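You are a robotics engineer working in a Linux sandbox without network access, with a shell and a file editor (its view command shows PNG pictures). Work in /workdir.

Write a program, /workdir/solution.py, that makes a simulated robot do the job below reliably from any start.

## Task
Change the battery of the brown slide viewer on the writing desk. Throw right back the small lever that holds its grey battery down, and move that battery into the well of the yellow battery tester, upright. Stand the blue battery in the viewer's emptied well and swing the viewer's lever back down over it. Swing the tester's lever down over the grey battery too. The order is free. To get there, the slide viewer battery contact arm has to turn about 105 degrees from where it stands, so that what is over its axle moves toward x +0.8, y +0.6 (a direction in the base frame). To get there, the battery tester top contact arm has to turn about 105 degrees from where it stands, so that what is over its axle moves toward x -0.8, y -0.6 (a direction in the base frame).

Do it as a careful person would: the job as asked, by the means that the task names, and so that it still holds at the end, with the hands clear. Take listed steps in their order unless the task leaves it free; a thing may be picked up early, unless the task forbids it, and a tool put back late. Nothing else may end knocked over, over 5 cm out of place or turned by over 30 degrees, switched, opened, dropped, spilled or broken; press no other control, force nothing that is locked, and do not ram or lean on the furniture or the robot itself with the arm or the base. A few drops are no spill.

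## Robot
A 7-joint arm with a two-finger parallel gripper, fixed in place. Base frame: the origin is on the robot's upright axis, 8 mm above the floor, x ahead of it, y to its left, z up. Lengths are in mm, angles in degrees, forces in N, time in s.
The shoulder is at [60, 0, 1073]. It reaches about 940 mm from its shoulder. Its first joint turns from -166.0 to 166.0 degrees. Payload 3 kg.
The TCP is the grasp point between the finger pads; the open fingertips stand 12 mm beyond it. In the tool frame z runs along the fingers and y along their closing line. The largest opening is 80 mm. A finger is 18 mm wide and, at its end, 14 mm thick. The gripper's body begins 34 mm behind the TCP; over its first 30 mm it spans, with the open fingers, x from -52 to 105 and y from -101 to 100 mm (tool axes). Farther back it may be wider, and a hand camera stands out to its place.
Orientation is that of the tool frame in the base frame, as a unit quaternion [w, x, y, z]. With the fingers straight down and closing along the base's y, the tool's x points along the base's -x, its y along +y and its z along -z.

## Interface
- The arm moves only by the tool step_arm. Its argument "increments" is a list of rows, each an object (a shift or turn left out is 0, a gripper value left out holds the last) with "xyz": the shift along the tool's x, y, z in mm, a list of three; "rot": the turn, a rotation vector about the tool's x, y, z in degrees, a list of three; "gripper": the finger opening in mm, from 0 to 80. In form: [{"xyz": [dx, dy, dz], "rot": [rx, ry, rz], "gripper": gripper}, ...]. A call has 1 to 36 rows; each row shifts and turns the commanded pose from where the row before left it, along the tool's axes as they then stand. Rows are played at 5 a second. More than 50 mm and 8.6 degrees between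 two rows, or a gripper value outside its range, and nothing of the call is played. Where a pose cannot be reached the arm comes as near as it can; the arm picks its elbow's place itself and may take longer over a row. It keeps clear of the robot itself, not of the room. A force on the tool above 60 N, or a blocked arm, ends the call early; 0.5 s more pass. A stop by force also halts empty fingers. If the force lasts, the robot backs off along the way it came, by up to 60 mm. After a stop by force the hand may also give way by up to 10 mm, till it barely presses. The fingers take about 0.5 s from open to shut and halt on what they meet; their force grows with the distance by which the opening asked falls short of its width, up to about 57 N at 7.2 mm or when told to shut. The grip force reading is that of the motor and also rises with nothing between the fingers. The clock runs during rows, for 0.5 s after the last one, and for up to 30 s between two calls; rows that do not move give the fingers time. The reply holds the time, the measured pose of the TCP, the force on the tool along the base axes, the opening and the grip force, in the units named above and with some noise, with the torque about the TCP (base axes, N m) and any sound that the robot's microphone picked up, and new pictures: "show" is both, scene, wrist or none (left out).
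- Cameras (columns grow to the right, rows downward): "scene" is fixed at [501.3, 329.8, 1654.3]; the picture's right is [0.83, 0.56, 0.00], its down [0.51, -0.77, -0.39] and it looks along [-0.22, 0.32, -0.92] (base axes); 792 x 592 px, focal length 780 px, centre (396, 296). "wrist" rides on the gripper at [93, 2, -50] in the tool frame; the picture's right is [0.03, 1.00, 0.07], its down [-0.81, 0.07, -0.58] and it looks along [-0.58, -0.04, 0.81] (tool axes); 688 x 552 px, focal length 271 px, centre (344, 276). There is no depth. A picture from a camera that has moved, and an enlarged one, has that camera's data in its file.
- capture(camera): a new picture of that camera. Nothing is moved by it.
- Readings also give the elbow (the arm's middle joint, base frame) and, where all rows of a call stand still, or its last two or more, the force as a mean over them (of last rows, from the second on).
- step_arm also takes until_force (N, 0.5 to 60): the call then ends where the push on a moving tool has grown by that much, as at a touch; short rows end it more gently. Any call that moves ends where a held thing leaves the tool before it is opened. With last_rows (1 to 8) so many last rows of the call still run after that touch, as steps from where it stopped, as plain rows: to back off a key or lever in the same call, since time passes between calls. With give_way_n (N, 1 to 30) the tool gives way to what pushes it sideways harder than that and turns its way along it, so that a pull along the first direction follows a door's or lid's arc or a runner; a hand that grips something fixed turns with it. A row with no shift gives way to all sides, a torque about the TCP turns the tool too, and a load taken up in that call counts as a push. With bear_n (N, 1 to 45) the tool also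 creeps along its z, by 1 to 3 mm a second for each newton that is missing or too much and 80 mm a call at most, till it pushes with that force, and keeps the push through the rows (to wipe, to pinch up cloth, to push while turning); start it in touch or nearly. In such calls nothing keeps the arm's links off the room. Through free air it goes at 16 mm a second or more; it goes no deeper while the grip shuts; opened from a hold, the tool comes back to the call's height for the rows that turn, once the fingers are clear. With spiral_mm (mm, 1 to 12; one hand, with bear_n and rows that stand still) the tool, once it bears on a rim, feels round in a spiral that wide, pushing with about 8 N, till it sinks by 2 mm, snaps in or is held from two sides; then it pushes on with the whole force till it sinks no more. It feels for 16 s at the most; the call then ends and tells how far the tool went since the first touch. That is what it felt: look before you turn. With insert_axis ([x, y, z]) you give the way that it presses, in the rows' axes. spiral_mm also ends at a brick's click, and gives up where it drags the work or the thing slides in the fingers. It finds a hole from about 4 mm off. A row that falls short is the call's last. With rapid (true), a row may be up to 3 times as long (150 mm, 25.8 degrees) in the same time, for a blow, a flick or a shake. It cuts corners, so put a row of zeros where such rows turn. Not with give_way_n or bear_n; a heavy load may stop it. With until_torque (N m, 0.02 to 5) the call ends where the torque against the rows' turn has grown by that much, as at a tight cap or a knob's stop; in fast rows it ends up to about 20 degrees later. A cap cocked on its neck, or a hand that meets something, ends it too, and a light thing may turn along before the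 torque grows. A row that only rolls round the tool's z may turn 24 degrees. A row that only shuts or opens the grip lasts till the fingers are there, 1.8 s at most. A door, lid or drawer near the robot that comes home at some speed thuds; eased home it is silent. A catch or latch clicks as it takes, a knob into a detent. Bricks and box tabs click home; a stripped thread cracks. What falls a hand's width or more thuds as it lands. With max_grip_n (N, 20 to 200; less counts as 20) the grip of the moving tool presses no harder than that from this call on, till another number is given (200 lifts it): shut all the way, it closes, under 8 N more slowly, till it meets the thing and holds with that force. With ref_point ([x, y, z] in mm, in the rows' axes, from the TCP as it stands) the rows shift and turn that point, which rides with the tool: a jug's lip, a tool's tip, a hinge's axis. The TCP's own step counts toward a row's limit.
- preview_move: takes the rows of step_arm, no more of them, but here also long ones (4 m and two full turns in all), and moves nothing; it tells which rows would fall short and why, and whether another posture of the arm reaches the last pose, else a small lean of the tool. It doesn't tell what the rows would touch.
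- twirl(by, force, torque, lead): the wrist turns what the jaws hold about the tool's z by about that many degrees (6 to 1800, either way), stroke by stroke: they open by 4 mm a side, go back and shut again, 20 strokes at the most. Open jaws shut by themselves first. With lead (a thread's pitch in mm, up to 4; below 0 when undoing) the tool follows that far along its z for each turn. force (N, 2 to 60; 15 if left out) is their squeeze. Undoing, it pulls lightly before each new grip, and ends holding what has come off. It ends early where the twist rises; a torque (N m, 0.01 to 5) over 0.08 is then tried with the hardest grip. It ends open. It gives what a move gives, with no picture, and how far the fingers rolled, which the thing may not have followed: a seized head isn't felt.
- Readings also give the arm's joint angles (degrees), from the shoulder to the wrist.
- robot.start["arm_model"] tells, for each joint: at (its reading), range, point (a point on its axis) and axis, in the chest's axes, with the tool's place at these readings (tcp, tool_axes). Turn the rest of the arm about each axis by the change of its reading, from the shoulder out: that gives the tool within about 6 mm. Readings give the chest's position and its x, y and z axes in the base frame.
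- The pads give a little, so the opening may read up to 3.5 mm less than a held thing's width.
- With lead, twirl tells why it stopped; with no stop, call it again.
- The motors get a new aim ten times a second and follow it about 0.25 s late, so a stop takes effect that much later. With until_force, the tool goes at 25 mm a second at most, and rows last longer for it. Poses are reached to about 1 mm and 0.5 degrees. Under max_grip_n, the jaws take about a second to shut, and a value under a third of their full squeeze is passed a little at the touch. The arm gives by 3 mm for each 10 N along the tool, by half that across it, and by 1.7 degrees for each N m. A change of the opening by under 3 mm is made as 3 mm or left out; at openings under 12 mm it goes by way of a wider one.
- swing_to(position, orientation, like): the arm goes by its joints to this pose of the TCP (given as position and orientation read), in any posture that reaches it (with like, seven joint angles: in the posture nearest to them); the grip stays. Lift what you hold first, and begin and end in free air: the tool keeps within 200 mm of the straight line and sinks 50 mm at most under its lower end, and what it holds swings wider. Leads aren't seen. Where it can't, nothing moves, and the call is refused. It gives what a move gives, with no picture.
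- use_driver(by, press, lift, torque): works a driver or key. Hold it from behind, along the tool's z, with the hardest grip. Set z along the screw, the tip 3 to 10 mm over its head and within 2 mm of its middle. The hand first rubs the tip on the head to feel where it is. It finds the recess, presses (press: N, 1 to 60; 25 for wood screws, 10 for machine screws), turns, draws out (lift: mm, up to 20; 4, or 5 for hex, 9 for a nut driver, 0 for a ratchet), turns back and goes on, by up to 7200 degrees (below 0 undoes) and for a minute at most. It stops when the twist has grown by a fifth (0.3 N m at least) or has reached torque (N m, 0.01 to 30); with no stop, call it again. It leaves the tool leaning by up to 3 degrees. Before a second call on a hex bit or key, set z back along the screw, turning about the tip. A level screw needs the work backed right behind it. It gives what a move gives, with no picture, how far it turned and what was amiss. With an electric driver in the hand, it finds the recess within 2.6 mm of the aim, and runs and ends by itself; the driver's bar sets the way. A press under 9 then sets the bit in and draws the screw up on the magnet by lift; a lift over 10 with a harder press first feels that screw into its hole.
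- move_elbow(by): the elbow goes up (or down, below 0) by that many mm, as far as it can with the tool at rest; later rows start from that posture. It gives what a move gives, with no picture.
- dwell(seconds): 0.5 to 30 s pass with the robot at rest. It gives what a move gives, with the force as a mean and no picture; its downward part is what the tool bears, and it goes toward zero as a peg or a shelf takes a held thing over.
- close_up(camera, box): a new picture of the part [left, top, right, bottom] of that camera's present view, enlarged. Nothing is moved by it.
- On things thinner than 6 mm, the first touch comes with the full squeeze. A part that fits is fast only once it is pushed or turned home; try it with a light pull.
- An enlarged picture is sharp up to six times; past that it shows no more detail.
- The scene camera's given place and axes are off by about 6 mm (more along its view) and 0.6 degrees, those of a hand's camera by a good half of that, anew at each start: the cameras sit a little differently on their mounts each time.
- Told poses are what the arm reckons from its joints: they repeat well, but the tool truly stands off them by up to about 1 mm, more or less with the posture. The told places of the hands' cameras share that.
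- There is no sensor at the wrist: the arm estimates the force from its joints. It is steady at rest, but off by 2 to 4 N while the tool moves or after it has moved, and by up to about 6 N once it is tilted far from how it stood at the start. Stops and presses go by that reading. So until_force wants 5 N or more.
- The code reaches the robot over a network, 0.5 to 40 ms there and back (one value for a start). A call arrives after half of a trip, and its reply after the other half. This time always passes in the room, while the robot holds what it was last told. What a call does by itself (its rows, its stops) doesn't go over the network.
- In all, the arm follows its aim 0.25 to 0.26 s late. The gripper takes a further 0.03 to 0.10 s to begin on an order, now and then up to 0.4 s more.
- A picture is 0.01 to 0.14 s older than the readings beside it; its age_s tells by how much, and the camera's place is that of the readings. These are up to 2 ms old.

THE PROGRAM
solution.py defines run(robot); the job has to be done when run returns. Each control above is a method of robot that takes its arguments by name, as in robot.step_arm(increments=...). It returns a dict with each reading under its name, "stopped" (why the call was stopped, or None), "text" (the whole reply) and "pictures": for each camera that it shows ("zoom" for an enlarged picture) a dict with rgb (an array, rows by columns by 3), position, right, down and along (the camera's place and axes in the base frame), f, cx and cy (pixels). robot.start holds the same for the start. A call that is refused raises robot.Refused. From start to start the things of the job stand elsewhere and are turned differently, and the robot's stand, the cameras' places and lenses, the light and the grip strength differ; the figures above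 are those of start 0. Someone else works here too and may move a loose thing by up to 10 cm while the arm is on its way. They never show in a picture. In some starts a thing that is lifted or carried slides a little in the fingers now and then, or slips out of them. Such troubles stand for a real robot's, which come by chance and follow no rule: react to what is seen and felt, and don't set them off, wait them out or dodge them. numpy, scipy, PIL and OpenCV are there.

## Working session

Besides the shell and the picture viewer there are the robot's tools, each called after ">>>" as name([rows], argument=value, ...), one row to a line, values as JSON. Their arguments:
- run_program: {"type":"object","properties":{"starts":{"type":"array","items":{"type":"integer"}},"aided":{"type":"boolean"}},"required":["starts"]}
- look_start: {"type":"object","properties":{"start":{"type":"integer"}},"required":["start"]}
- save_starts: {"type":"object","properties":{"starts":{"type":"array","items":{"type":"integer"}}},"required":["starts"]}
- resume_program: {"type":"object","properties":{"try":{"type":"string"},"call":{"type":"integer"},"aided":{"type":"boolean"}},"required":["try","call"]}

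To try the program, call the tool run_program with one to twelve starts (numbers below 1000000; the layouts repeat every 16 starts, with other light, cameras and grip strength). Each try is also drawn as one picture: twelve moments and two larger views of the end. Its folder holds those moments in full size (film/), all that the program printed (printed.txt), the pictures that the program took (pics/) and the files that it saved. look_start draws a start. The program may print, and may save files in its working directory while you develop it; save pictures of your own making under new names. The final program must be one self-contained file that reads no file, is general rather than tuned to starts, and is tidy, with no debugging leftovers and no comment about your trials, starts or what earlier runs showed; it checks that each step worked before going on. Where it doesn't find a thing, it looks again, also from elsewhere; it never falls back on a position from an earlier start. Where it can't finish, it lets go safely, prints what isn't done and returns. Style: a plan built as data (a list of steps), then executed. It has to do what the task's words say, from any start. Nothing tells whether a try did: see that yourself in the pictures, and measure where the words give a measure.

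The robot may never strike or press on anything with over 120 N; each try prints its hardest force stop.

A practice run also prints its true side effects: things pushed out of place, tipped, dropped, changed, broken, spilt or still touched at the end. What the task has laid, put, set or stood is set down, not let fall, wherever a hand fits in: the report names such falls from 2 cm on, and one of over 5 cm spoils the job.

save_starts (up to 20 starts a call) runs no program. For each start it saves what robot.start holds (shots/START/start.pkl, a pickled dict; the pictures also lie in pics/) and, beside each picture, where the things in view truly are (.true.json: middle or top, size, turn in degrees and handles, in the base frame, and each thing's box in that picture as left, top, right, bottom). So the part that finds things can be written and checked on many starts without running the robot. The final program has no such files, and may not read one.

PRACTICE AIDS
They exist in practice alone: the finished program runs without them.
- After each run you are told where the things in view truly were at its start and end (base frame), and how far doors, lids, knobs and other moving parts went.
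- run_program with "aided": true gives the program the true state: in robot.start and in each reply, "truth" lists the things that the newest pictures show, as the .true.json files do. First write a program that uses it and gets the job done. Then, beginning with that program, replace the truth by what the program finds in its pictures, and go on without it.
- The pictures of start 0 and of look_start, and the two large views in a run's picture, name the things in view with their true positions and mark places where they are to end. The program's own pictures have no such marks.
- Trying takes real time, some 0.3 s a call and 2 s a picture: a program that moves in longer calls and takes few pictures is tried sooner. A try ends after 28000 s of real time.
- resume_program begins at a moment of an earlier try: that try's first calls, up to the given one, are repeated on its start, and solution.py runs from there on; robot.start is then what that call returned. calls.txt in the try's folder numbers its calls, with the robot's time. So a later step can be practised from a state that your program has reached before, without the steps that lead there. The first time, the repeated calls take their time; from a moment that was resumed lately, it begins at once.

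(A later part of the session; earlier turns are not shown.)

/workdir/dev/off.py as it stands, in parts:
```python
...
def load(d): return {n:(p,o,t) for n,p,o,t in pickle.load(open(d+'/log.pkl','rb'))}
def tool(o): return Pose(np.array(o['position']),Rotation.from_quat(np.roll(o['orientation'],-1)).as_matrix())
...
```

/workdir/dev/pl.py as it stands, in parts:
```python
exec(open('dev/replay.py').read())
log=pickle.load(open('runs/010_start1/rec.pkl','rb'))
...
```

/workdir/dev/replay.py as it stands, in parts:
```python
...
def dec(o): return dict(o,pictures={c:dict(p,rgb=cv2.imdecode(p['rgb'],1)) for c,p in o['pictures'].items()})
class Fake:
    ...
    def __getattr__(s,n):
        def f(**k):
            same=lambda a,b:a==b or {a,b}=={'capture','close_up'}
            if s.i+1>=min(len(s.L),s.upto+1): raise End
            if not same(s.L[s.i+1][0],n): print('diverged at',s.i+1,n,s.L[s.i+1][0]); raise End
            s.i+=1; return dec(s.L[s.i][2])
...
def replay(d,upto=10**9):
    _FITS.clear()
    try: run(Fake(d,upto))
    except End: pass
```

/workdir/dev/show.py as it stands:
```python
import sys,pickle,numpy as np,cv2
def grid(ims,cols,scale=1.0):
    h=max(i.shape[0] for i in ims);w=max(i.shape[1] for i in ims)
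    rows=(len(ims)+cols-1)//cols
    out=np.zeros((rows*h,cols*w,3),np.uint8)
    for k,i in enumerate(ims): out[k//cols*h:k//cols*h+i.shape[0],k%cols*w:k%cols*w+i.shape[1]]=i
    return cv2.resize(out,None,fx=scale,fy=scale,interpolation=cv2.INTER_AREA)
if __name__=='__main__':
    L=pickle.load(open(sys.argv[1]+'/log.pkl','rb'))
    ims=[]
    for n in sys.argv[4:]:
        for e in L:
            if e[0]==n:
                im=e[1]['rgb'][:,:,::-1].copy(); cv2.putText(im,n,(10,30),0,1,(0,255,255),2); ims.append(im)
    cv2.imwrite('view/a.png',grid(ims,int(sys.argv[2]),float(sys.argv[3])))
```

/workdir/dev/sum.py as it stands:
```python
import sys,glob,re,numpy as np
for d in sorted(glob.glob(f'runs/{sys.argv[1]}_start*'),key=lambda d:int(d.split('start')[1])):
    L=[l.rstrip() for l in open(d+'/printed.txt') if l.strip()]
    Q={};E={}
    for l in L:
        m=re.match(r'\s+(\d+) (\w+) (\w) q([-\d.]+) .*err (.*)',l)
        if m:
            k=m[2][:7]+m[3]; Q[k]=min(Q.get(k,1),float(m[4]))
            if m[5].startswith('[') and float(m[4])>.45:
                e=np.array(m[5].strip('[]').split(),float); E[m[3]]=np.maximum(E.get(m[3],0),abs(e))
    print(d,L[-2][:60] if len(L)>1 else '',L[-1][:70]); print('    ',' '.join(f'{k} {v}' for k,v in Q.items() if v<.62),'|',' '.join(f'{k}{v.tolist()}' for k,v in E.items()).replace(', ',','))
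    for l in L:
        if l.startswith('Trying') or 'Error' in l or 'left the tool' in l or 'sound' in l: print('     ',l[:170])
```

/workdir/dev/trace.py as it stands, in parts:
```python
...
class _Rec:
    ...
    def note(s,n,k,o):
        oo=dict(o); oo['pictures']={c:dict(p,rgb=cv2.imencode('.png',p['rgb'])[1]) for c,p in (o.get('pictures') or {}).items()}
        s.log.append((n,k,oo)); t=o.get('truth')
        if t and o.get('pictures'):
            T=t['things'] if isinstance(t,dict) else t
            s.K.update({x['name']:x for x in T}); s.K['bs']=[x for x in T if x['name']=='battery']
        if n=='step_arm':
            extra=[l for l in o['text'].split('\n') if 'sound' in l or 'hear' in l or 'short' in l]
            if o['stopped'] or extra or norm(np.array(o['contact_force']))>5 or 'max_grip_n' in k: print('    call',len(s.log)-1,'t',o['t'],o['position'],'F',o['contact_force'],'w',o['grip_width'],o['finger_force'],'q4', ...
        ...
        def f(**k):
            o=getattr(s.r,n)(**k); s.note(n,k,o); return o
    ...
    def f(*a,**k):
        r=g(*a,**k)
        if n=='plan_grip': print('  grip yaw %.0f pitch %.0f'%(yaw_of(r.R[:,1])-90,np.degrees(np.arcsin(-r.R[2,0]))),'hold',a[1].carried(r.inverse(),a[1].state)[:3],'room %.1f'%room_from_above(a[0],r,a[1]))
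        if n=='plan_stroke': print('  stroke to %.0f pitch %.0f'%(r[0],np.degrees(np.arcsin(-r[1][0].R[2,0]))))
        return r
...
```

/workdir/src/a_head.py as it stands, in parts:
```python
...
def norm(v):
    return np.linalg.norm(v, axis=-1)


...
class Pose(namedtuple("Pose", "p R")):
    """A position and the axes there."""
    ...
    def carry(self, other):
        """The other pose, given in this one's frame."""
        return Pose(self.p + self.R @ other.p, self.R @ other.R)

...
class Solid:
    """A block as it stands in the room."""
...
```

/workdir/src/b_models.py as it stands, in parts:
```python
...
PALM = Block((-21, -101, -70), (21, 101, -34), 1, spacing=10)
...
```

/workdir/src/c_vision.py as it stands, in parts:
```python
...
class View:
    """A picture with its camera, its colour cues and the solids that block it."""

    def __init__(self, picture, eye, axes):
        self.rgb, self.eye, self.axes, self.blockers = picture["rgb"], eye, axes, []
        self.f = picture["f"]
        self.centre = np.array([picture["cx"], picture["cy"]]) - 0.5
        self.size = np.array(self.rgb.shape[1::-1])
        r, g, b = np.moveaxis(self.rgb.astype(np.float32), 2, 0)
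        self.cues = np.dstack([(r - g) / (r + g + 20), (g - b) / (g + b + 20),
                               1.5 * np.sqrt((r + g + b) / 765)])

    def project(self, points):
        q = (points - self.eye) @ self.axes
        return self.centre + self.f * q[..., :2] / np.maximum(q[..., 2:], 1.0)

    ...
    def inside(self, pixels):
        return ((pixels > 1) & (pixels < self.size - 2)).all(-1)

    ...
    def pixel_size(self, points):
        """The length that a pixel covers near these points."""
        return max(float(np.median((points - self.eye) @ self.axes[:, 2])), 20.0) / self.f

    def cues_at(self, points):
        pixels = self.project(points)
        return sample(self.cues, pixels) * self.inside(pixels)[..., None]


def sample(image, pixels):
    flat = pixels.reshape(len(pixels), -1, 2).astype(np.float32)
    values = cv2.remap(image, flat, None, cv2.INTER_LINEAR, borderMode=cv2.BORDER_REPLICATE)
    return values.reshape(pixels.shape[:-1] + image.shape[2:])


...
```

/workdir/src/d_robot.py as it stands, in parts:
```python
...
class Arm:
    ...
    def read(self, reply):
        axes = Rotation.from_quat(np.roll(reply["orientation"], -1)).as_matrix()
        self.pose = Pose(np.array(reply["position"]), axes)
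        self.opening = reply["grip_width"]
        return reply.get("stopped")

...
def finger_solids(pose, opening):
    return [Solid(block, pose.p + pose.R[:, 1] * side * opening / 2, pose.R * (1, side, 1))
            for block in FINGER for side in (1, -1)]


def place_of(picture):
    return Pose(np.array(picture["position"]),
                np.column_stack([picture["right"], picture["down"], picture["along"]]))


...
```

```bash
cd /workdir && python dev/sum.py 013 | cut -c1-200 | uniq; grep -v '^ *$' runs/013_start18/printed.txt | sed -n '/STEP move the grey/,$p' | head -40 | cut -c1-170
```

```text
runs/013_start16 Done. calls 278 pics 73 real 415 cpu 28 t 274.0
      | T[0.7,0.8,0.8,0.5,0.9] V[0.8,1.0,0.7,0.8,1.5] B[1.0,1.6,1.2,0.0] H[1.0,0.8,0.5,1.0]
runs/013_start17 Not done: stand the blue battery in the viewer; swing the vi calls 776 pics 249 real 1418 cpu 225 t 1057.8
     inspectB 0.0 | T[2.4,0.4,0.9,0.6,0.7] V[1.4,0.5,0.7,0.7,1.3] B[2.2,0.4,1.4,0.0] H[1.4,0.2,0.6,0.0]
      Trying to stand the blue battery in the viewer: the blue battery is nowhere to be seen
runs/013_start18 Not done: move the grey battery into the tester; stand the b calls 767 pics 244 real 1815 cpu 437 t 1232.9
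     inspectV 0.5 inspectB 0.06 | T[0.8,0.5,0.8,0.3,0.8] V[7.4,5.0,13.6,0.5,1.0] B[265.0,149.1,28.2,0.0] H[0.6,1.0,0.4,18.0]
      Trying to move the grey battery into the tester: the grey battery needs another grip
      Trying to move the grey battery into the tester: the grey battery is nowhere to be seen
      Trying to move the grey battery into the tester: the arm falls short of its aim
runs/013_start19 Done. calls 281 pics 75 real 450 cpu 46 t 288.0
     trackV 0.58 | T[1.7,0.8,1.6,0.5,0.7] V[1.0,0.8,1.4,0.6,2.0] B[1.6,0.8,1.8,0.0] H[1.3,0.4,0.3,0.0]
runs/013_start20 Done. calls 283 pics 74 real 457 cpu 44 t 298.9
      | T[1.5,0.7,1.4,0.6,6.9] V[1.6,0.8,1.2,0.7,2.2] B[1.4,0.8,2.5,0.0] H[1.2,1.0,1.4,2.0]
runs/013_start21 Done. calls 346 pics 94 real 535 cpu 46 t 372.5
     inspectB 0.12 | T[1.5,0.6,1.1,0.6,12.9] V[1.3,0.7,1.1,0.6,1.4] B[1.8,0.7,1.1,1.0] H[1.8,0.9,0.6,0.0]
runs/013_start22 Done. calls 277 pics 73 real 483 cpu 47 t 298.7
     trackV 0.59 | T[0.4,0.8,1.2,0.4,1.4] V[0.7,0.8,0.4,0.6,1.9] B[1.0,1.0,1.6,1.0] H[0.4,0.7,1.3,1.0]
runs/013_start23 Done. calls 285 pics 74 real 444 cpu 36 t 285.2
      | T[0.5,1.3,0.6,0.4,6.7] V[0.6,1.4,1.0,0.4,1.3] B[2.4,1.2,1.0,1.0] H[2.0,1.1,0.5,0.0]
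runs/013_start24 Done. calls 293 pics 79 real 442 cpu 29 t 295.3
     trackV 0.57 inspectB 0.41 | T[1.2,0.4,1.2,0.5,1.7] V[1.0,0.8,0.7,0.9,2.1] B[2.0,0.9,1.5,1.0] H[1.3,0.7,0.9,1.0]
runs/013_start25 Done. calls 328 pics 87 real 527 cpu 57 t 342.8
     trackV 0.57 find_baB 0.61 trackB 0.56 | T[1.0,0.8,1.0,0.3,0.6] V[0.9,0.7,0.6,0.5,6.0] B[1.0,0.8,1.0,1.0] H[1.3,0.8,11.8,1.0]
      Trying to move the grey battery into the tester: the grey battery slid in the fingers
runs/013_start26 Done. calls 276 pics 73 real 419 cpu 33 t 274.6
     trackV 0.6 | T[0.9,1.1,1.1,0.5,0.8] V[1.3,0.6,1.1,1.0,1.6] B[1.3,0.6,0.8,1.0] H[1.3,0.4,0.6,1.0]
runs/013_start27 Not done: stand the blue battery in the viewer; swing the vi calls 292 pics 87 real 550 cpu 94 t 354.7
     inspectB 0.05 | T[0.8,0.7,0.5,0.4,0.6] V[1.1,0.8,1.2,0.6,1.8] B[1.3,0.8,0.8,90.0] H[1.0,0.2,0.5,0.0]
          call 176 t 250.9 [172.9, 613.0, 1018.4] F [-0.4, 0.9, 0.4] w 0.0 30.2 q4 118.8 stopped in row 7: the held thing left the tool; th ['heard: thud']
      Trying to stand the blue battery in the viewer: the arm stopped: stopped in row 7: the held thing left the tool; the commanded pose is now the measured one
      Trying to stand the blue battery in the viewer: the hand can't get at the blue battery
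STEP move the grey battery into the tester call 108
  11 inspect T q0.79 [498.6 485.5 754.5] yaw 26.0 k 0.959 ang 110.7 moved 0.2 err [-0.6 -0.3  0.5  0.   0.7]
  12 inspect V q0.80 [454.3 621.2 799.4] yaw 48.9 k 0.958 ang 110.1 moved 0.1 err [-1.1 -0.   0.4 -0.1  0.1]
  13 find_battery B q0.74 [454.  621.1 799.2] tilt 0.0 moved 0.4 err [-1.3  0.  -0.7  0. ]
  grip yaw 48 pitch 18 hold [13.7  0.  42. ] room 4.1
  14 track B q0.77 [454.1 621.5 799.2] tilt 0.0 moved 0.4 err [-1.   0.3 -0.7  0. ]
  15 track B q0.79 [454.3 621.4 799.2] tilt 0.0 moved 0.3 err [-0.9  0.  -0.7  0. ]
  16 track B q0.78 [454.3 621.6 799.4] tilt 0.0 moved 0.3 err [-0.8  0.2 -0.5  0. ]
    call 131 t 219.2 [454.8, 621.6, 843.3] F [-0.5, 0.1, -0.7] w 12.2 61.3 q4 95.4  []
  0 hold H q0.86 [86.] [454.2 620.9 824.4] tilt 0.2 change [ 0.1  0.3 -0.1] err [-0.5  0.5 -0.4  0. ]
  17 track T q0.80 [498.5 485.2 754.5] yaw 25.9 k 0.959 ang 110.3 moved 0.3 err [-0.8 -0.5  0.5 -0.1  0.3]
  18 track T q0.83 [498.9 485.6 754.5] yaw 25.7 k 0.959 ang 109.6 moved 0.6 err [-0.3 -0.3  0.5 -0.3 -0.4]
  0 hold H q0.82 [82.] [499.  485.2 809.8] tilt 0.2 change [-0.2 -0.2 -0.1] err [ 0.1  0.2 -0.1  0. ]
  chart clutter 3373 bare 106
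  0 hold H q0.84 [84.] [378.1 443.4 966.2] tilt 18.3 change [0.2 0.2 0.5] err [-0.6  0.5  0.1 18. ]
  0 hold H q0.81 [81.] [521.3 324.7 753.9] tilt 0.0 change [-0.3  0.1 -0.2] err [-0.2  1.  -0.   0. ]
  0 hold H q0.83 [83.] [522.2 324.3 727.6] tilt 0.2 change [-0.1 -0.1  0. ] err [ 0.2  0.1 -0.3  0. ]
    call 160 t 250.5 [521.6, 324.3, 770.3] F [-1.1, -1.1, -0.7] w 28.3 0.0 q4 129.9  []
Trying to move the grey battery into the tester: the grey battery needs another grip
    call 163 t 254.0 [521.3, 324.0, 799.9] F [-0.3, -0.9, 0.2] w 32.2 0.2 q4 131.9  []
  19 inspect T q0.79 [498.8 485.5 754.1] yaw 26.1 k 0.963 ang 110.2 moved 0.4 err [-0.4 -0.3  0.1  0.1  0.2]
  20 inspect B q0.75 [521.5 323.2 728.2] tilt 0.0 moved 1.4 err [-0.9 -0.4  0.3  0. ]
  21 inspect B q0.15 [781.9 258.  925.8] tilt 90.0 moved 9.3 err [ 231.5 -150.5  173.8    0. ]
  22 inspect B q0.38 [780.5 278.1 724. ] tilt 90.0 moved 5.2 err [ 248.8 -132.2  -28.     0. ]
  23 inspect B q0.10 [836.6 244.7 710.6] tilt 90.0 moved 1.5 err [ 274.2 -132.7  -41.4    0. ]
  24 inspect B q0.32 [627.7 294.9 841.4] tilt 84.5 moved 25.1 err [ 76.5 -47.4  91.8   0. ]
  25 inspect B q0.33 [834.7 213.5 726. ] tilt 94.8 moved 8.7 err [ 271.6 -152.9  -28.     0. ]
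  26 inspect B q0.15 [698.1 594.6 770.3] tilt 90.0 moved 4.1 err [317.6  89.   18.3   0. ]
  27 inspect B q0.38 [803.1 248.9 727.7] tilt 95.5 moved 6.7 err [ 273.  -150.7  -26.6    0. ]
  28 inspect B q0.22 [856.2 170.5 685.4] tilt 90.6 moved 17.3 err [ 291.1 -188.2  -66.9    0. ]
  29 inspect B q0.19 [782.  286.6 702.4] tilt 90.0 moved 8.9 err [ 249.7 -129.4  -49.6    0. ]
  30 inspect B q0.16 [414.9 786.4 734.2] tilt 90.0 moved 2.9 err [ 145.9 -100.9  -17.8    0. ]
Trying to move the grey battery into the tester: the grey battery is nowhere to be seen
    call 310 t 487.8 [450.0, -254.3, 1037.4] F [-1.0, 0.2, -0.7] w 31.8 0.0 q4 136.3  []
  31 inspect T q0.80 [498.6 485.7 754.4] yaw 26.0 k 0.960 ang 110.5 moved 0.4 err [-0.5 -0.1  0.4  0.   0.5]
  32 inspect B q0.75 [521.7 323.2 727.9] tilt 0.0 moved 1.1 err [-0.7 -0.5 -0.   0. ]
  33 inspect B q0.15 [768.1 261.6 925. ] tilt 90.0 moved 3.8 err [ 222.3 -144.5  173.     0. ]
  34 inspect B q0.34 [780.9 278.  724.7] tilt 90.0 moved 11.2 err [ 246.8 -136.3  -27.3    0. ]
  35 inspect B q0.46 [798.3 258.  724.2] tilt 91.0 moved 12.0 err [ 265.  -149.1  -28.2    0. ]
  36 inspect B q0.32 [627.  294.3 841.8] tilt 83.1 moved 26.5 err [ 75.7 -47.4  92.7   0. ]
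```

```bash
cd /workdir && grep -v '^ *$' runs/013_start17/printed.txt | sed -n '/STEP stand the/,$p' | head -16 | cut -c1-170; echo; grep -v '^ *$' runs/013_start27/printed.txt | sed -n '/STEP stand the/,$p' | head -22 | cut -c1-190
```

```text
STEP stand the blue battery in the viewer call 120
  20 inspect V q0.83 [400.7 697.7 776.8] yaw 57.6 k 0.938 ang 110.1 moved 0.7 err [-0.4  0.1 -0.2  0.6  0.1]
  21 inspect B q0.14 [785.1 388.7 671.5] tilt 90.0 moved 1.0 err [ 192.6 -320.4  -85.5    0. ]
  22 inspect B q0.16 [826.5 393.3 639.8] tilt 90.0 moved 4.4 err [ 238.9 -328.6 -117.2    0. ]
  23 inspect B q0.30 [752.4 389.6 709.7] tilt 90.0 moved 3.2 err [ 160.  -307.1  -47.3    0. ]
  24 inspect B q0.16 [792.3 391.6 677.8] tilt 90.0 moved 2.6 err [ 201.6 -320.2  -79.2    0. ]
  25 inspect B q0.41 [793.  326.6 705.3] tilt 90.0 moved 2.4 err [ 198.8 -341.1  -51.7    0. ]
  26 inspect B q0.23 [265.7 717.9 710.1] tilt 87.8 moved 6.8 err [ 15.8  -6.1 -19.1   0. ]
  27 inspect B q0.42 [772.8 404.2 707.6] tilt 88.4 moved 3.7 err [ 147.2 -293.5  -48.8    0. ]
Trying to stand the blue battery in the viewer: the blue battery is nowhere to be seen
    call 230 t 289.6 [692.3, 419.8, 900.6] F [-2.1, 0.5, 0.4] w 32.3 0.0 q4 68.6  []
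  28 inspect V q0.84 [400.6 697.4 777.4] yaw 57.6 k 0.935 ang 110.3 moved 0.7 err [-0.8  0.   0.4  0.6  0.3]
  29 inspect B q0.43 [772.4 403.9 708.4] tilt 88.3 moved 4.5 err [ 143.3 -295.3  -47.9    0. ]
  30 inspect B q0.14 [897.4 353.3 612.7] tilt 90.0 moved 1.9 err [ 274.8 -345.7 -144.3    0. ]
  31 inspect B q0.45 [826.5 355.  701.3] tilt 84.1 moved 4.7 err [ 197.7 -324.6  -53.3    0. ]
  32 inspect B q0.15 [791.  388.5 676.4] tilt 90.0 moved 1.8 err [ 201.8 -320.6  -80.6    0. ]

STEP stand the blue battery in the viewer call 144
  20 inspect V q0.87 [394.3 612.7 861.5] yaw 55.2 k 1.029 ang 110.6 moved 0.6 err [-0.7  0.4 -0.5  0.2  0.6]
  21 inspect B q0.75 [173.7 612.7 784.4] tilt 0.0 moved 1.9 err [-1.3 -0.   0.3  0. ]
  chart clutter 795 bare 76
  grip yaw 36 pitch 22 hold [17.9  0.  44.3] room 16.2
  22 track B q0.76 [174.  613.2 784.4] tilt 0.0 moved 0.6 err [-0.5 -0.6  0.3  0. ]
  23 track B q0.73 [173.9 613.5 784.2] tilt 0.0 moved 0.3 err [-0.4 -0.3  0.1  0. ]
  24 track B q0.80 [174.3 613.6 784. ] tilt 0.0 moved 0.5 err [-0.  -0.5 -0.1  0. ]
    call 172 t 246.5 [173.6, 613.7, 831.6] F [-1.0, 0.7, 1.0] w 13.2 40.7 q4 119.7  []
  0 hold H q0.81 [81.] [173.6 614.6 808.6] tilt 0.2 change [-0.1  0.2  0.2] err [ 0.8  0.  -0.5  0. ]
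    call 176 t 250.9 [172.9, 613.0, 1018.4] F [-0.4, 0.9, 0.4] w 0.0 30.2 q4 118.8 stopped in row 7: the held thing left the tool; th ['heard: thud']
Trying to stand the blue battery in the viewer: the arm stopped: stopped in row 7: the held thing left the tool; the commanded pose is now the measured one
    call 178 t 252.9 [172.9, 613.2, 1018.5] F [-1.1, 0.8, 0.4] w 31.9 0.0 q4 118.7  []
  25 inspect V q0.85 [394.5 613.3 860.8] yaw 55.3 k 1.034 ang 110.5 moved 1.0 err [-0.1  0.5 -1.2  0.3  0.5]
  26 inspect B q0.05 [181.2 606.2 807.5] tilt 0.0 moved 11.3 err [ 4.3 19.1 42.4 90. ]
  27 inspect B q0.76 [177.1 612.9 790.5] tilt 90.0 moved 1.3 err [-0.7  0.7 -0.5 90. ]
  chart clutter 756 bare 48
Trying to stand the blue battery in the viewer: the hand can't get at the blue battery
    call 210 t 282.1 [226.5, 496.3, 1063.7] F [-2.4, 0.8, 0.4] w 31.7 0.1 q4 124.0  []
  28 inspect V q0.87 [394.5 613.2 861. ] yaw 55.3 k 1.032 ang 111.1 moved 0.3 err [-0.1  0.6 -1.   0.3  1.1]
  29 inspect B q0.77 [177.2 613.  790.6] tilt 90.0 moved 0.1 err [-0.6  0.7 -0.4 90. ]
  chart clutter 774 bare 63
```

```bash
cd /workdir && cp -r src src_013 && cp dev/trace.py dev/trace_013.py && cat > dev/wide.py <<'E'
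exec(open('dev/replay.py').read())
refit=_refit
def wides(d):
    """wide views of a run with truth; camera calibrated by replaying the first calls"""
    with contextlib.redirect_stdout(io.StringIO()): replay('runs/'+d,12)
    place=_R[-1]; L=_R[0].r.L; out=[]; K={}
    for i,(n,k,o) in enumerate(L):
        t=o.get('truth')
        if t and o.get('pictures'):
            T=t['things'] if isinstance(t,dict) else t
            K=dict(K,**{x['name']:x for x in T}); K['bs']=[x for x in T if x['name']=='battery']
        if n in('capture','close_up') and i>12:
            out.append((i,n,o,L[i-1][2],K))
    def mk(e):
        i,n,o,prev,K=e; p,=dec(o)['pictures'].values(); v=View(p,*place_of(p).carry(place.camera.correction)); place.arm.read(prev)
        v.blockers=finger_solids(place.arm.pose,place.arm.opening)+[Solid(PALM,*place.arm.pose)]; v.K=K; v.i=i; v.tool=place.arm.pose; return v
    return place,out,mk
def crop(v,P,half=40,size=240):
    x,y=v.project(np.array(P,float)); h=half/v.pixel_size(np.array([P],float))
    M=np.array([[2*h/size,0,x-h],[0,2*h/size,y-h]]); im=cv2.warpAffine(v.rgb[:,:,::-1].copy(),M,(size,size),flags=cv2.WARP_INVERSE_MAP|cv2.INTER_CUBIC)
    cv2.putText(im,str(v.i),(5,20),0,.6,(0,255,255),1); return im
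E
cat > dev/w1.py <<'E'
exec(open('dev/wide.py').read())
place,out,mk=wides('013_start17')
ims=[]
for e in out:
    if e[1]=='capture' and e[0]<230:
        v=mk(e); P=np.array([272,721,730.])
        if v.inside(v.project(P)): ims.append(crop(v,P)); print(v.i,v.cues_at(P[None]-5*Z)*100)
place,out,mk=wides('013_start18')
for e in out:
    if 165<e[0]<192:
        v=mk(e); P=np.array([522,324,752.])
        if v.inside(v.project(P)): ims.append(crop(v,P)); print(v.i,v.cues_at(P[None]-5*Z)*100)
cv2.imwrite('view/a.png',grid(ims,6))
E
python dev/w1.py
```

```text
14 [[12.5  8.8 78.7]]
17 [[14.1  9.  83.8]]
135 [[13.2  9.2 78.9]]
138 [[ 8.8  2.  74.5]]
141 [[ -2.6 -14.8  61.9]]
144 [[ -4.2 -13.9  80.7]]
147 [[13.6 10.4 78.9]]
150 [[14.1 10.6 88.4]]
159 [[ -1.9  -7.6 108.3]]
162 [[ -2.4 -10.6  93.5]]
165 [[12.7  8.5 87.8]]
168 [[12.5  8.  84.8]]
177 [[10.2  5.  63.7]]
180 [[ -0.8 -14.1  59. ]]
189 [[ -0.1  -6.6 112.5]]
192 [[ -2.5  -8.3 104.9]]
207 [[ -0.6  -4.6 104.5]]
173 [[12.2  5.  97.6]]
176 [[11.9  4.5 90.4]]
179 [[14.2  9.2 89.5]]
182 [[ 12.    7.2 105.1]]
191 [[ 11.    6.9 118.4]]
```

View /workdir/view/a.png

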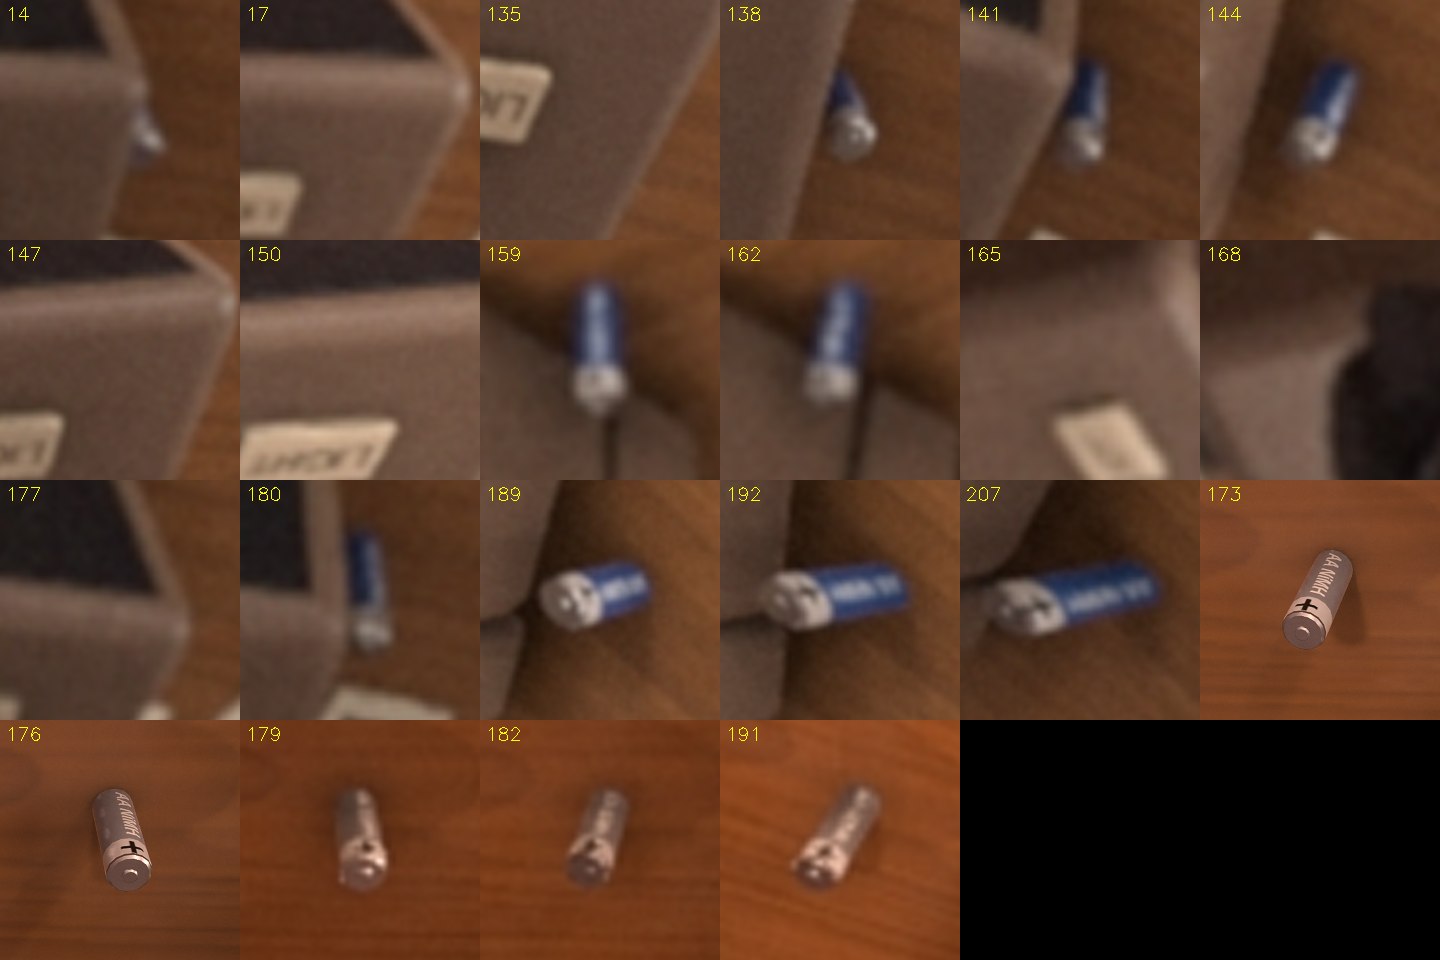

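```bash
cd /workdir && cat > dev/cache2.py <<'E'
exec(open('dev/wide.py').read())
for d in sys.argv[1:]:
    place,out,mk=wides(d); V=[]
    for e in out:
        i,n,o,prev,K=e; p,=o['pictures'].values(); eye,axes=place_of(p).carry(place.camera.correction); place.arm.read(prev)
        V.append(dict(i=i,wide=n=='capture',pic=p,eye=eye,axes=axes,tool=tuple(place.arm.pose),w=place.arm.opening,K=K))
    L=_R[0].r.L
    pickle.dump((V,[o for _,_,o in L[:12]]),open(f'cache/w{d}.pkl','wb'))
E
rm cache/010*; (python dev/cache2.py $(cd runs; ls -d 010_*) & python dev/cache2.py $(cd runs; ls -d 013_*); wait); du -sh cache runs; df -h . | tail -1
cat > dev/lw.py <<'E'
exec(open('dev/wide.py').read())
def lw(d):
    V,first=pickle.load(open(f'cache/w{d}.pkl','rb')); return V,first
def mkv(x,*a):
    p=dict(x['pic'],rgb=cv2.imdecode(x['pic']['rgb'],1)); v=View(p,x['eye'],x['axes'],*a); v.tool=Pose(*x['tool']); v.K=x['K']; v.i=x['i']
    v.blockers=finger_solids(v.tool,x['w'])+[Solid(PALM,*v.tool)]; return v
DS=sorted((f[7:-4] for f in glob.glob('cache/w*.pkl')),key=lambda d:(d[:3],int(d[9:])))
E
cat > dev/w2.py <<'E'
exec(open('dev/lw.py').read())
ims=[]
for d in DS[::2]:
    V,first=lw(d); v=mkv(V[0]); im=v.rgb[:,:,::-1].copy()
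    for p in [(21,y,-40) for y in(-40,-20,0,20,40)]+[(x,y,-34) for x in (-15,15) for y in (-20,0,20)]+[(10,s*(40+y),z) for s in(1,-1) for y,z in((18,-25),(16,-18),(14,-12))]:
        cv2.circle(im,tuple(np.int32(v.project(v.tool.p+v.tool.R@p))),3,(255,0,255),-1)
    ims.append(im)
cv2.imwrite('view/a.png',grid(ims,4,.55))
E
python dev/w2.py
```

```text
1009M	cache
3.0G	runs
/dev/vda        252G  5.4G   76G   7% /
```

View /workdir/view/a.png

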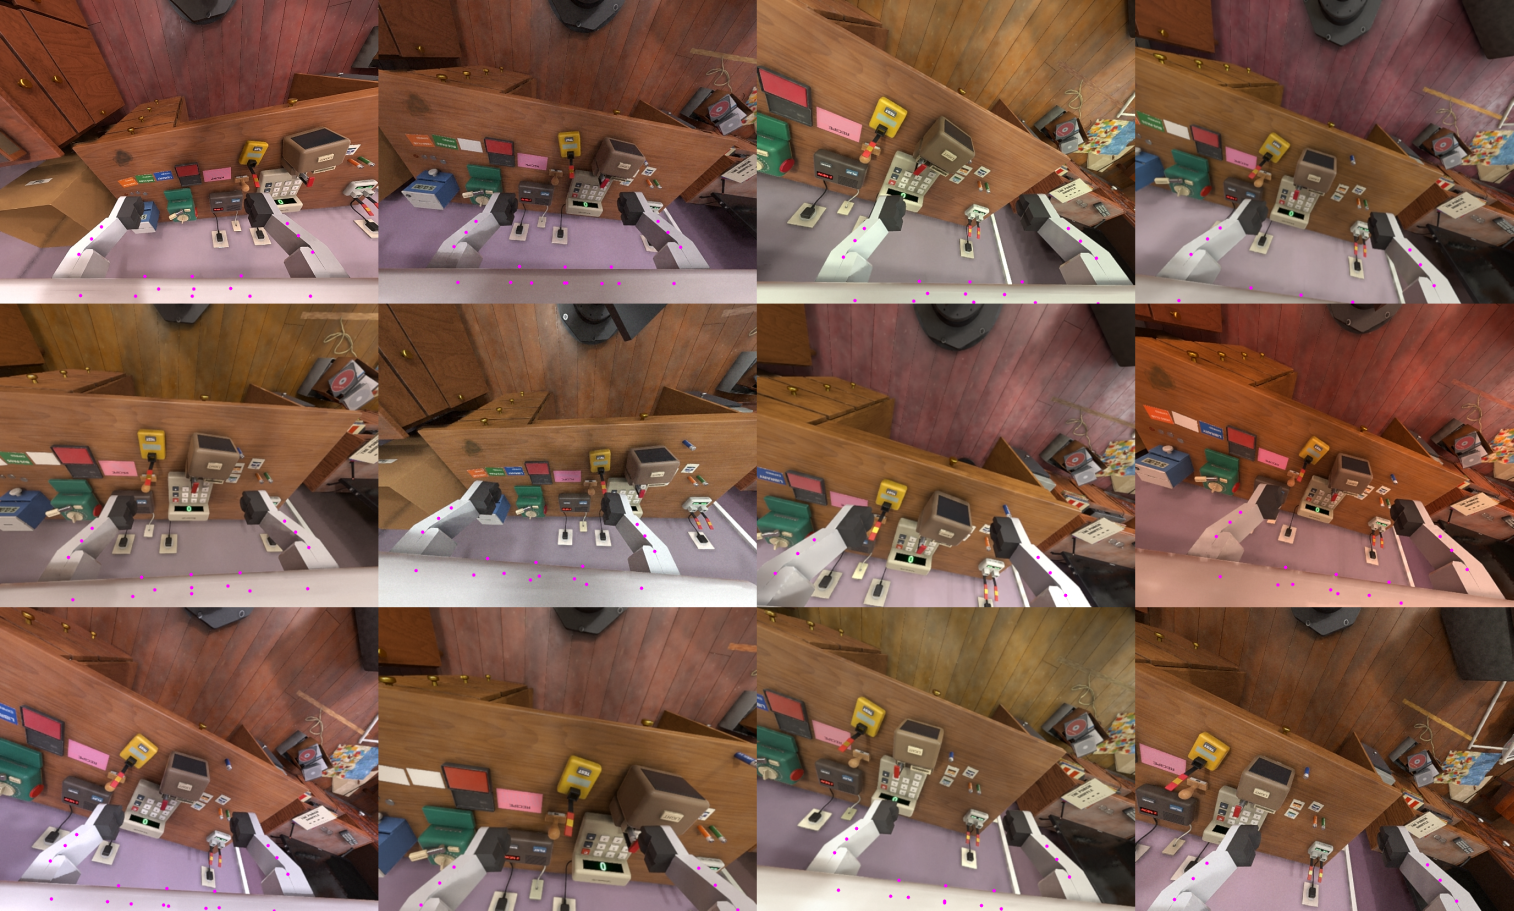

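```bash
cd /workdir && python - <<'E'
def sub(p,a,b):
    s=open(p).read(); assert s.count(a)==1,(p,a); open(p,'w').write(s.replace(a,b))
p='src/c_vision.py'
sub(p,'def __init__(self, picture, eye, axes):','def __init__(self, picture, eye, axes, white=1.0):')
sub(p,'np.moveaxis(self.rgb.astype(np.float32), 2, 0)','np.moveaxis((self.rgb / white).astype(np.float32), 2, 0)')
E
cat >> dev/lw.py <<'E'
def whiteof(x):
    v=mkv(x); P=np.array([(8,s*(40+y),z) for s in(1,-1) for y,z in((18,-25),(17,-21),(16,-18),(15,-15))])
    c=sample(v.rgb,v.project(v.tool.p+P@v.tool.R.T))+1.; c=c[np.argsort(c.max(1))[:max(4,(c.max(1)<245).sum())]].sum(0); return c/c.mean()
E
cat > dev/w3.py <<'E'
exec(open('dev/lw.py').read())
np.set_printoptions(formatter={'float':lambda v:'%3.0f'%v})
for d in DS:
    V,first=lw(d); w=whiteof(V[0]); G=[];B=[];R=[];D=[];H=[]
    T=first[0]['truth']; T=T['things'] if isinstance(T,dict) else T; bs=sorted((x for x in T if x['name']=='battery'),key=lambda b:b['centre'][2]); b=np.array(bs[0]['centre'])
    for x in V[:45]:
        K=x['K']; tool=Pose(*x['tool'])
        if x['wide']:
            v=mkv(x,w); P=b+np.array([(i,j,k) for i in range(-8,9,2) for j in range(-8,9,2) for k in range(-22,10,4)]); c=v.cues_at(P); c=c[np.argsort(c[:,0]+c[:,1])[:len(c)//5]].mean(0); B.append(c)
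            if len(R)<4:
              for n in('slide viewer battery contact arm','battery tester top contact arm'):
                P=np.array(K[n]['centre'])+np.array([(i,j,k) for i in range(-8,9,2) for j in range(-8,9,2) for k in range(-8,9,4)]); c=v.cues_at(P); R.append(np.sort(c[:,0])[-len(c)//4])
              D.append(np.median(v.cues_at(b+[(i,j,-25) for i in range(-40,41,8) for j in range(0,60,8)]),0)); H.append(np.median(v.cues_at(np.array(K['slide viewer light button']['centre'])+[(i,j,-3) for i in range(-30,31,8) for j in range(-30,31,8)]),0) if 'slide viewer light button' in K else np.zeros(3))
        elif 9<x['w']<15 and len(G)<3:
            v=mkv(x,w); g=min(K['bs'],key=lambda t:norm(tool.p-t['centre'])); P=np.array(g['centre'])+np.array([(i,j,k) for i in range(-4,5,2) for j in range(-4,5,2) for k in range(-20,8,4)]); G.append(np.median(v.cues_at(P),0))
    B=np.array(B); B=B[B[:,1]<-.05] if (B[:,1]<-.05).any() else B
    print(d[4:].ljust(8),w*100,'G',np.median(G,0)*100,'B',np.median(B,0)*100,'R',np.array(R)*100,'D',D[0]*100,'V',H[0]*100)
E
python dev/w3.py
```

```text
start1   [108  97  95] G [  0   3  91] B [-16 -24  72] R [ 59  44  62  41] D [  4   5  78] V [  0   0   0]
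start2   [102 100  98] G [  3   0  83] B [-15 -24  75] R [ 64  48  63  44] D [ 18  18  84] V [ 10  11  89]
start3   [104  97  99] G [ -4   1  93] B [-17 -25  70] R [ 61  41  62  42] D [ 11  10  87] V [ 10   9  81]
start4   [101 100  99] G [ -2  -2  98] B [-12 -23  75] R [ 51  31  49  26] D [ 17  17  92] V [  8  10  83]
start5   [101 104  95] G [  2  -1 100] B [-15 -24  77] R [ 60  33  60  32] D [ 10  12  88] V [ 10  12  86]
start6   [102  99  99] G [  1   4 109] B [ -8 -20  87] R [ 55  23  55  20] D [ 15  12 111] V [ 10   8 102]
start7   [103 101  96] G [ -1   3  92] B [-10 -25  68] R [ 55  30  56  31] D [ 16  21  78] V [ 10   9  82]
start8   [103 100  97] G [ -0  -1 104] B [-10 -27  76] R [  9  25  53  26] D [  8  12  92] V [  8  12  86]
start9   [108  98  94] G [ -2   0  92] B [ -8 -22  75] R [ 51  23  49  25] D [ 10  10  86] V [  8  10  88]
start10  [ 94  99 107] G [  2  -1  90] B [-10 -24  67] R [ 55  29  58  28] D [ 16  17  77] V [  9   9  85]
start11  [100 100 100] G [ -1   3  91] B [-12 -22  71] R [ 55  22  52  26] D [ 16  18  95] V [  0   0   0]
start12  [ 99 100 101] G [  1   0 104] B [-10 -22  83] R [ 52  39  52  35] D [ 17  16  94] V [  6   9 110]
start16  [104  99  97] G [ -0  -1  94] B [-13 -23  82] R [ 48  20  48  21] D [ 16  22  94] V [  8  10  88]
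start17  [107  98  95] G [ -1   1  89] B [ -5 -15  70] R [ 54  35  55  40] D [ 11   9  72] V [ 10   8  72]
start18  [125  93  82] G [ -1  -1  88] B [-14 -24  78] R [ 54  30  55  29] D [ 17  26  81] V [  8  11  79]
start19  [ 99 102  98] G [  2  -1  87] B [-11 -23  71] R [ 54  46  55  46] D [ 19  15  84] V [  8   9  83]
start20  [100  96 104] G [  0   0  83] B [-12 -25  83] R [ 54  33  56  30] D [ 20  15  90] V [  9   8  88]
start21  [104  99  97] G [  1  -0  88] B [ -9 -20  67] R [ 63  36  61  40] D [ 18  17  76] V [ 10   9  83]
start22  [105  99  96] G [ -1   4  91] B [ -9 -23  75] R [ 53  22  52  20] D [ 14  22  91] V [  8  11  92]
start23  [101 101  98] G [  2   1  92] B [-10 -23  74] R [ 53  29  53  31] D [ 18  19  82] V [  9  12  83]
start24  [104 101  95] G [  2  -2  85] B [-11 -23  75] R [ 52  33  54  34] D [ 15  16  82] V [  7  11  97]
start25  [104  98  98] G [  2   4  71] B [-11 -25  63] R [ 53  26  53  27] D [  9  10  79] V [  8  10  78]
start26  [103  99  98] G [  1  -1  92] B [-15 -25  82] R [ 53  33  54  32] D [ 17  21  85] V [  9  11  94]
start27  [105  97  97] G [  1   0  93] B [-10 -23  73] R [ 60  47  60  47] D [ 19  21  82] V [ 11  11  86]
```

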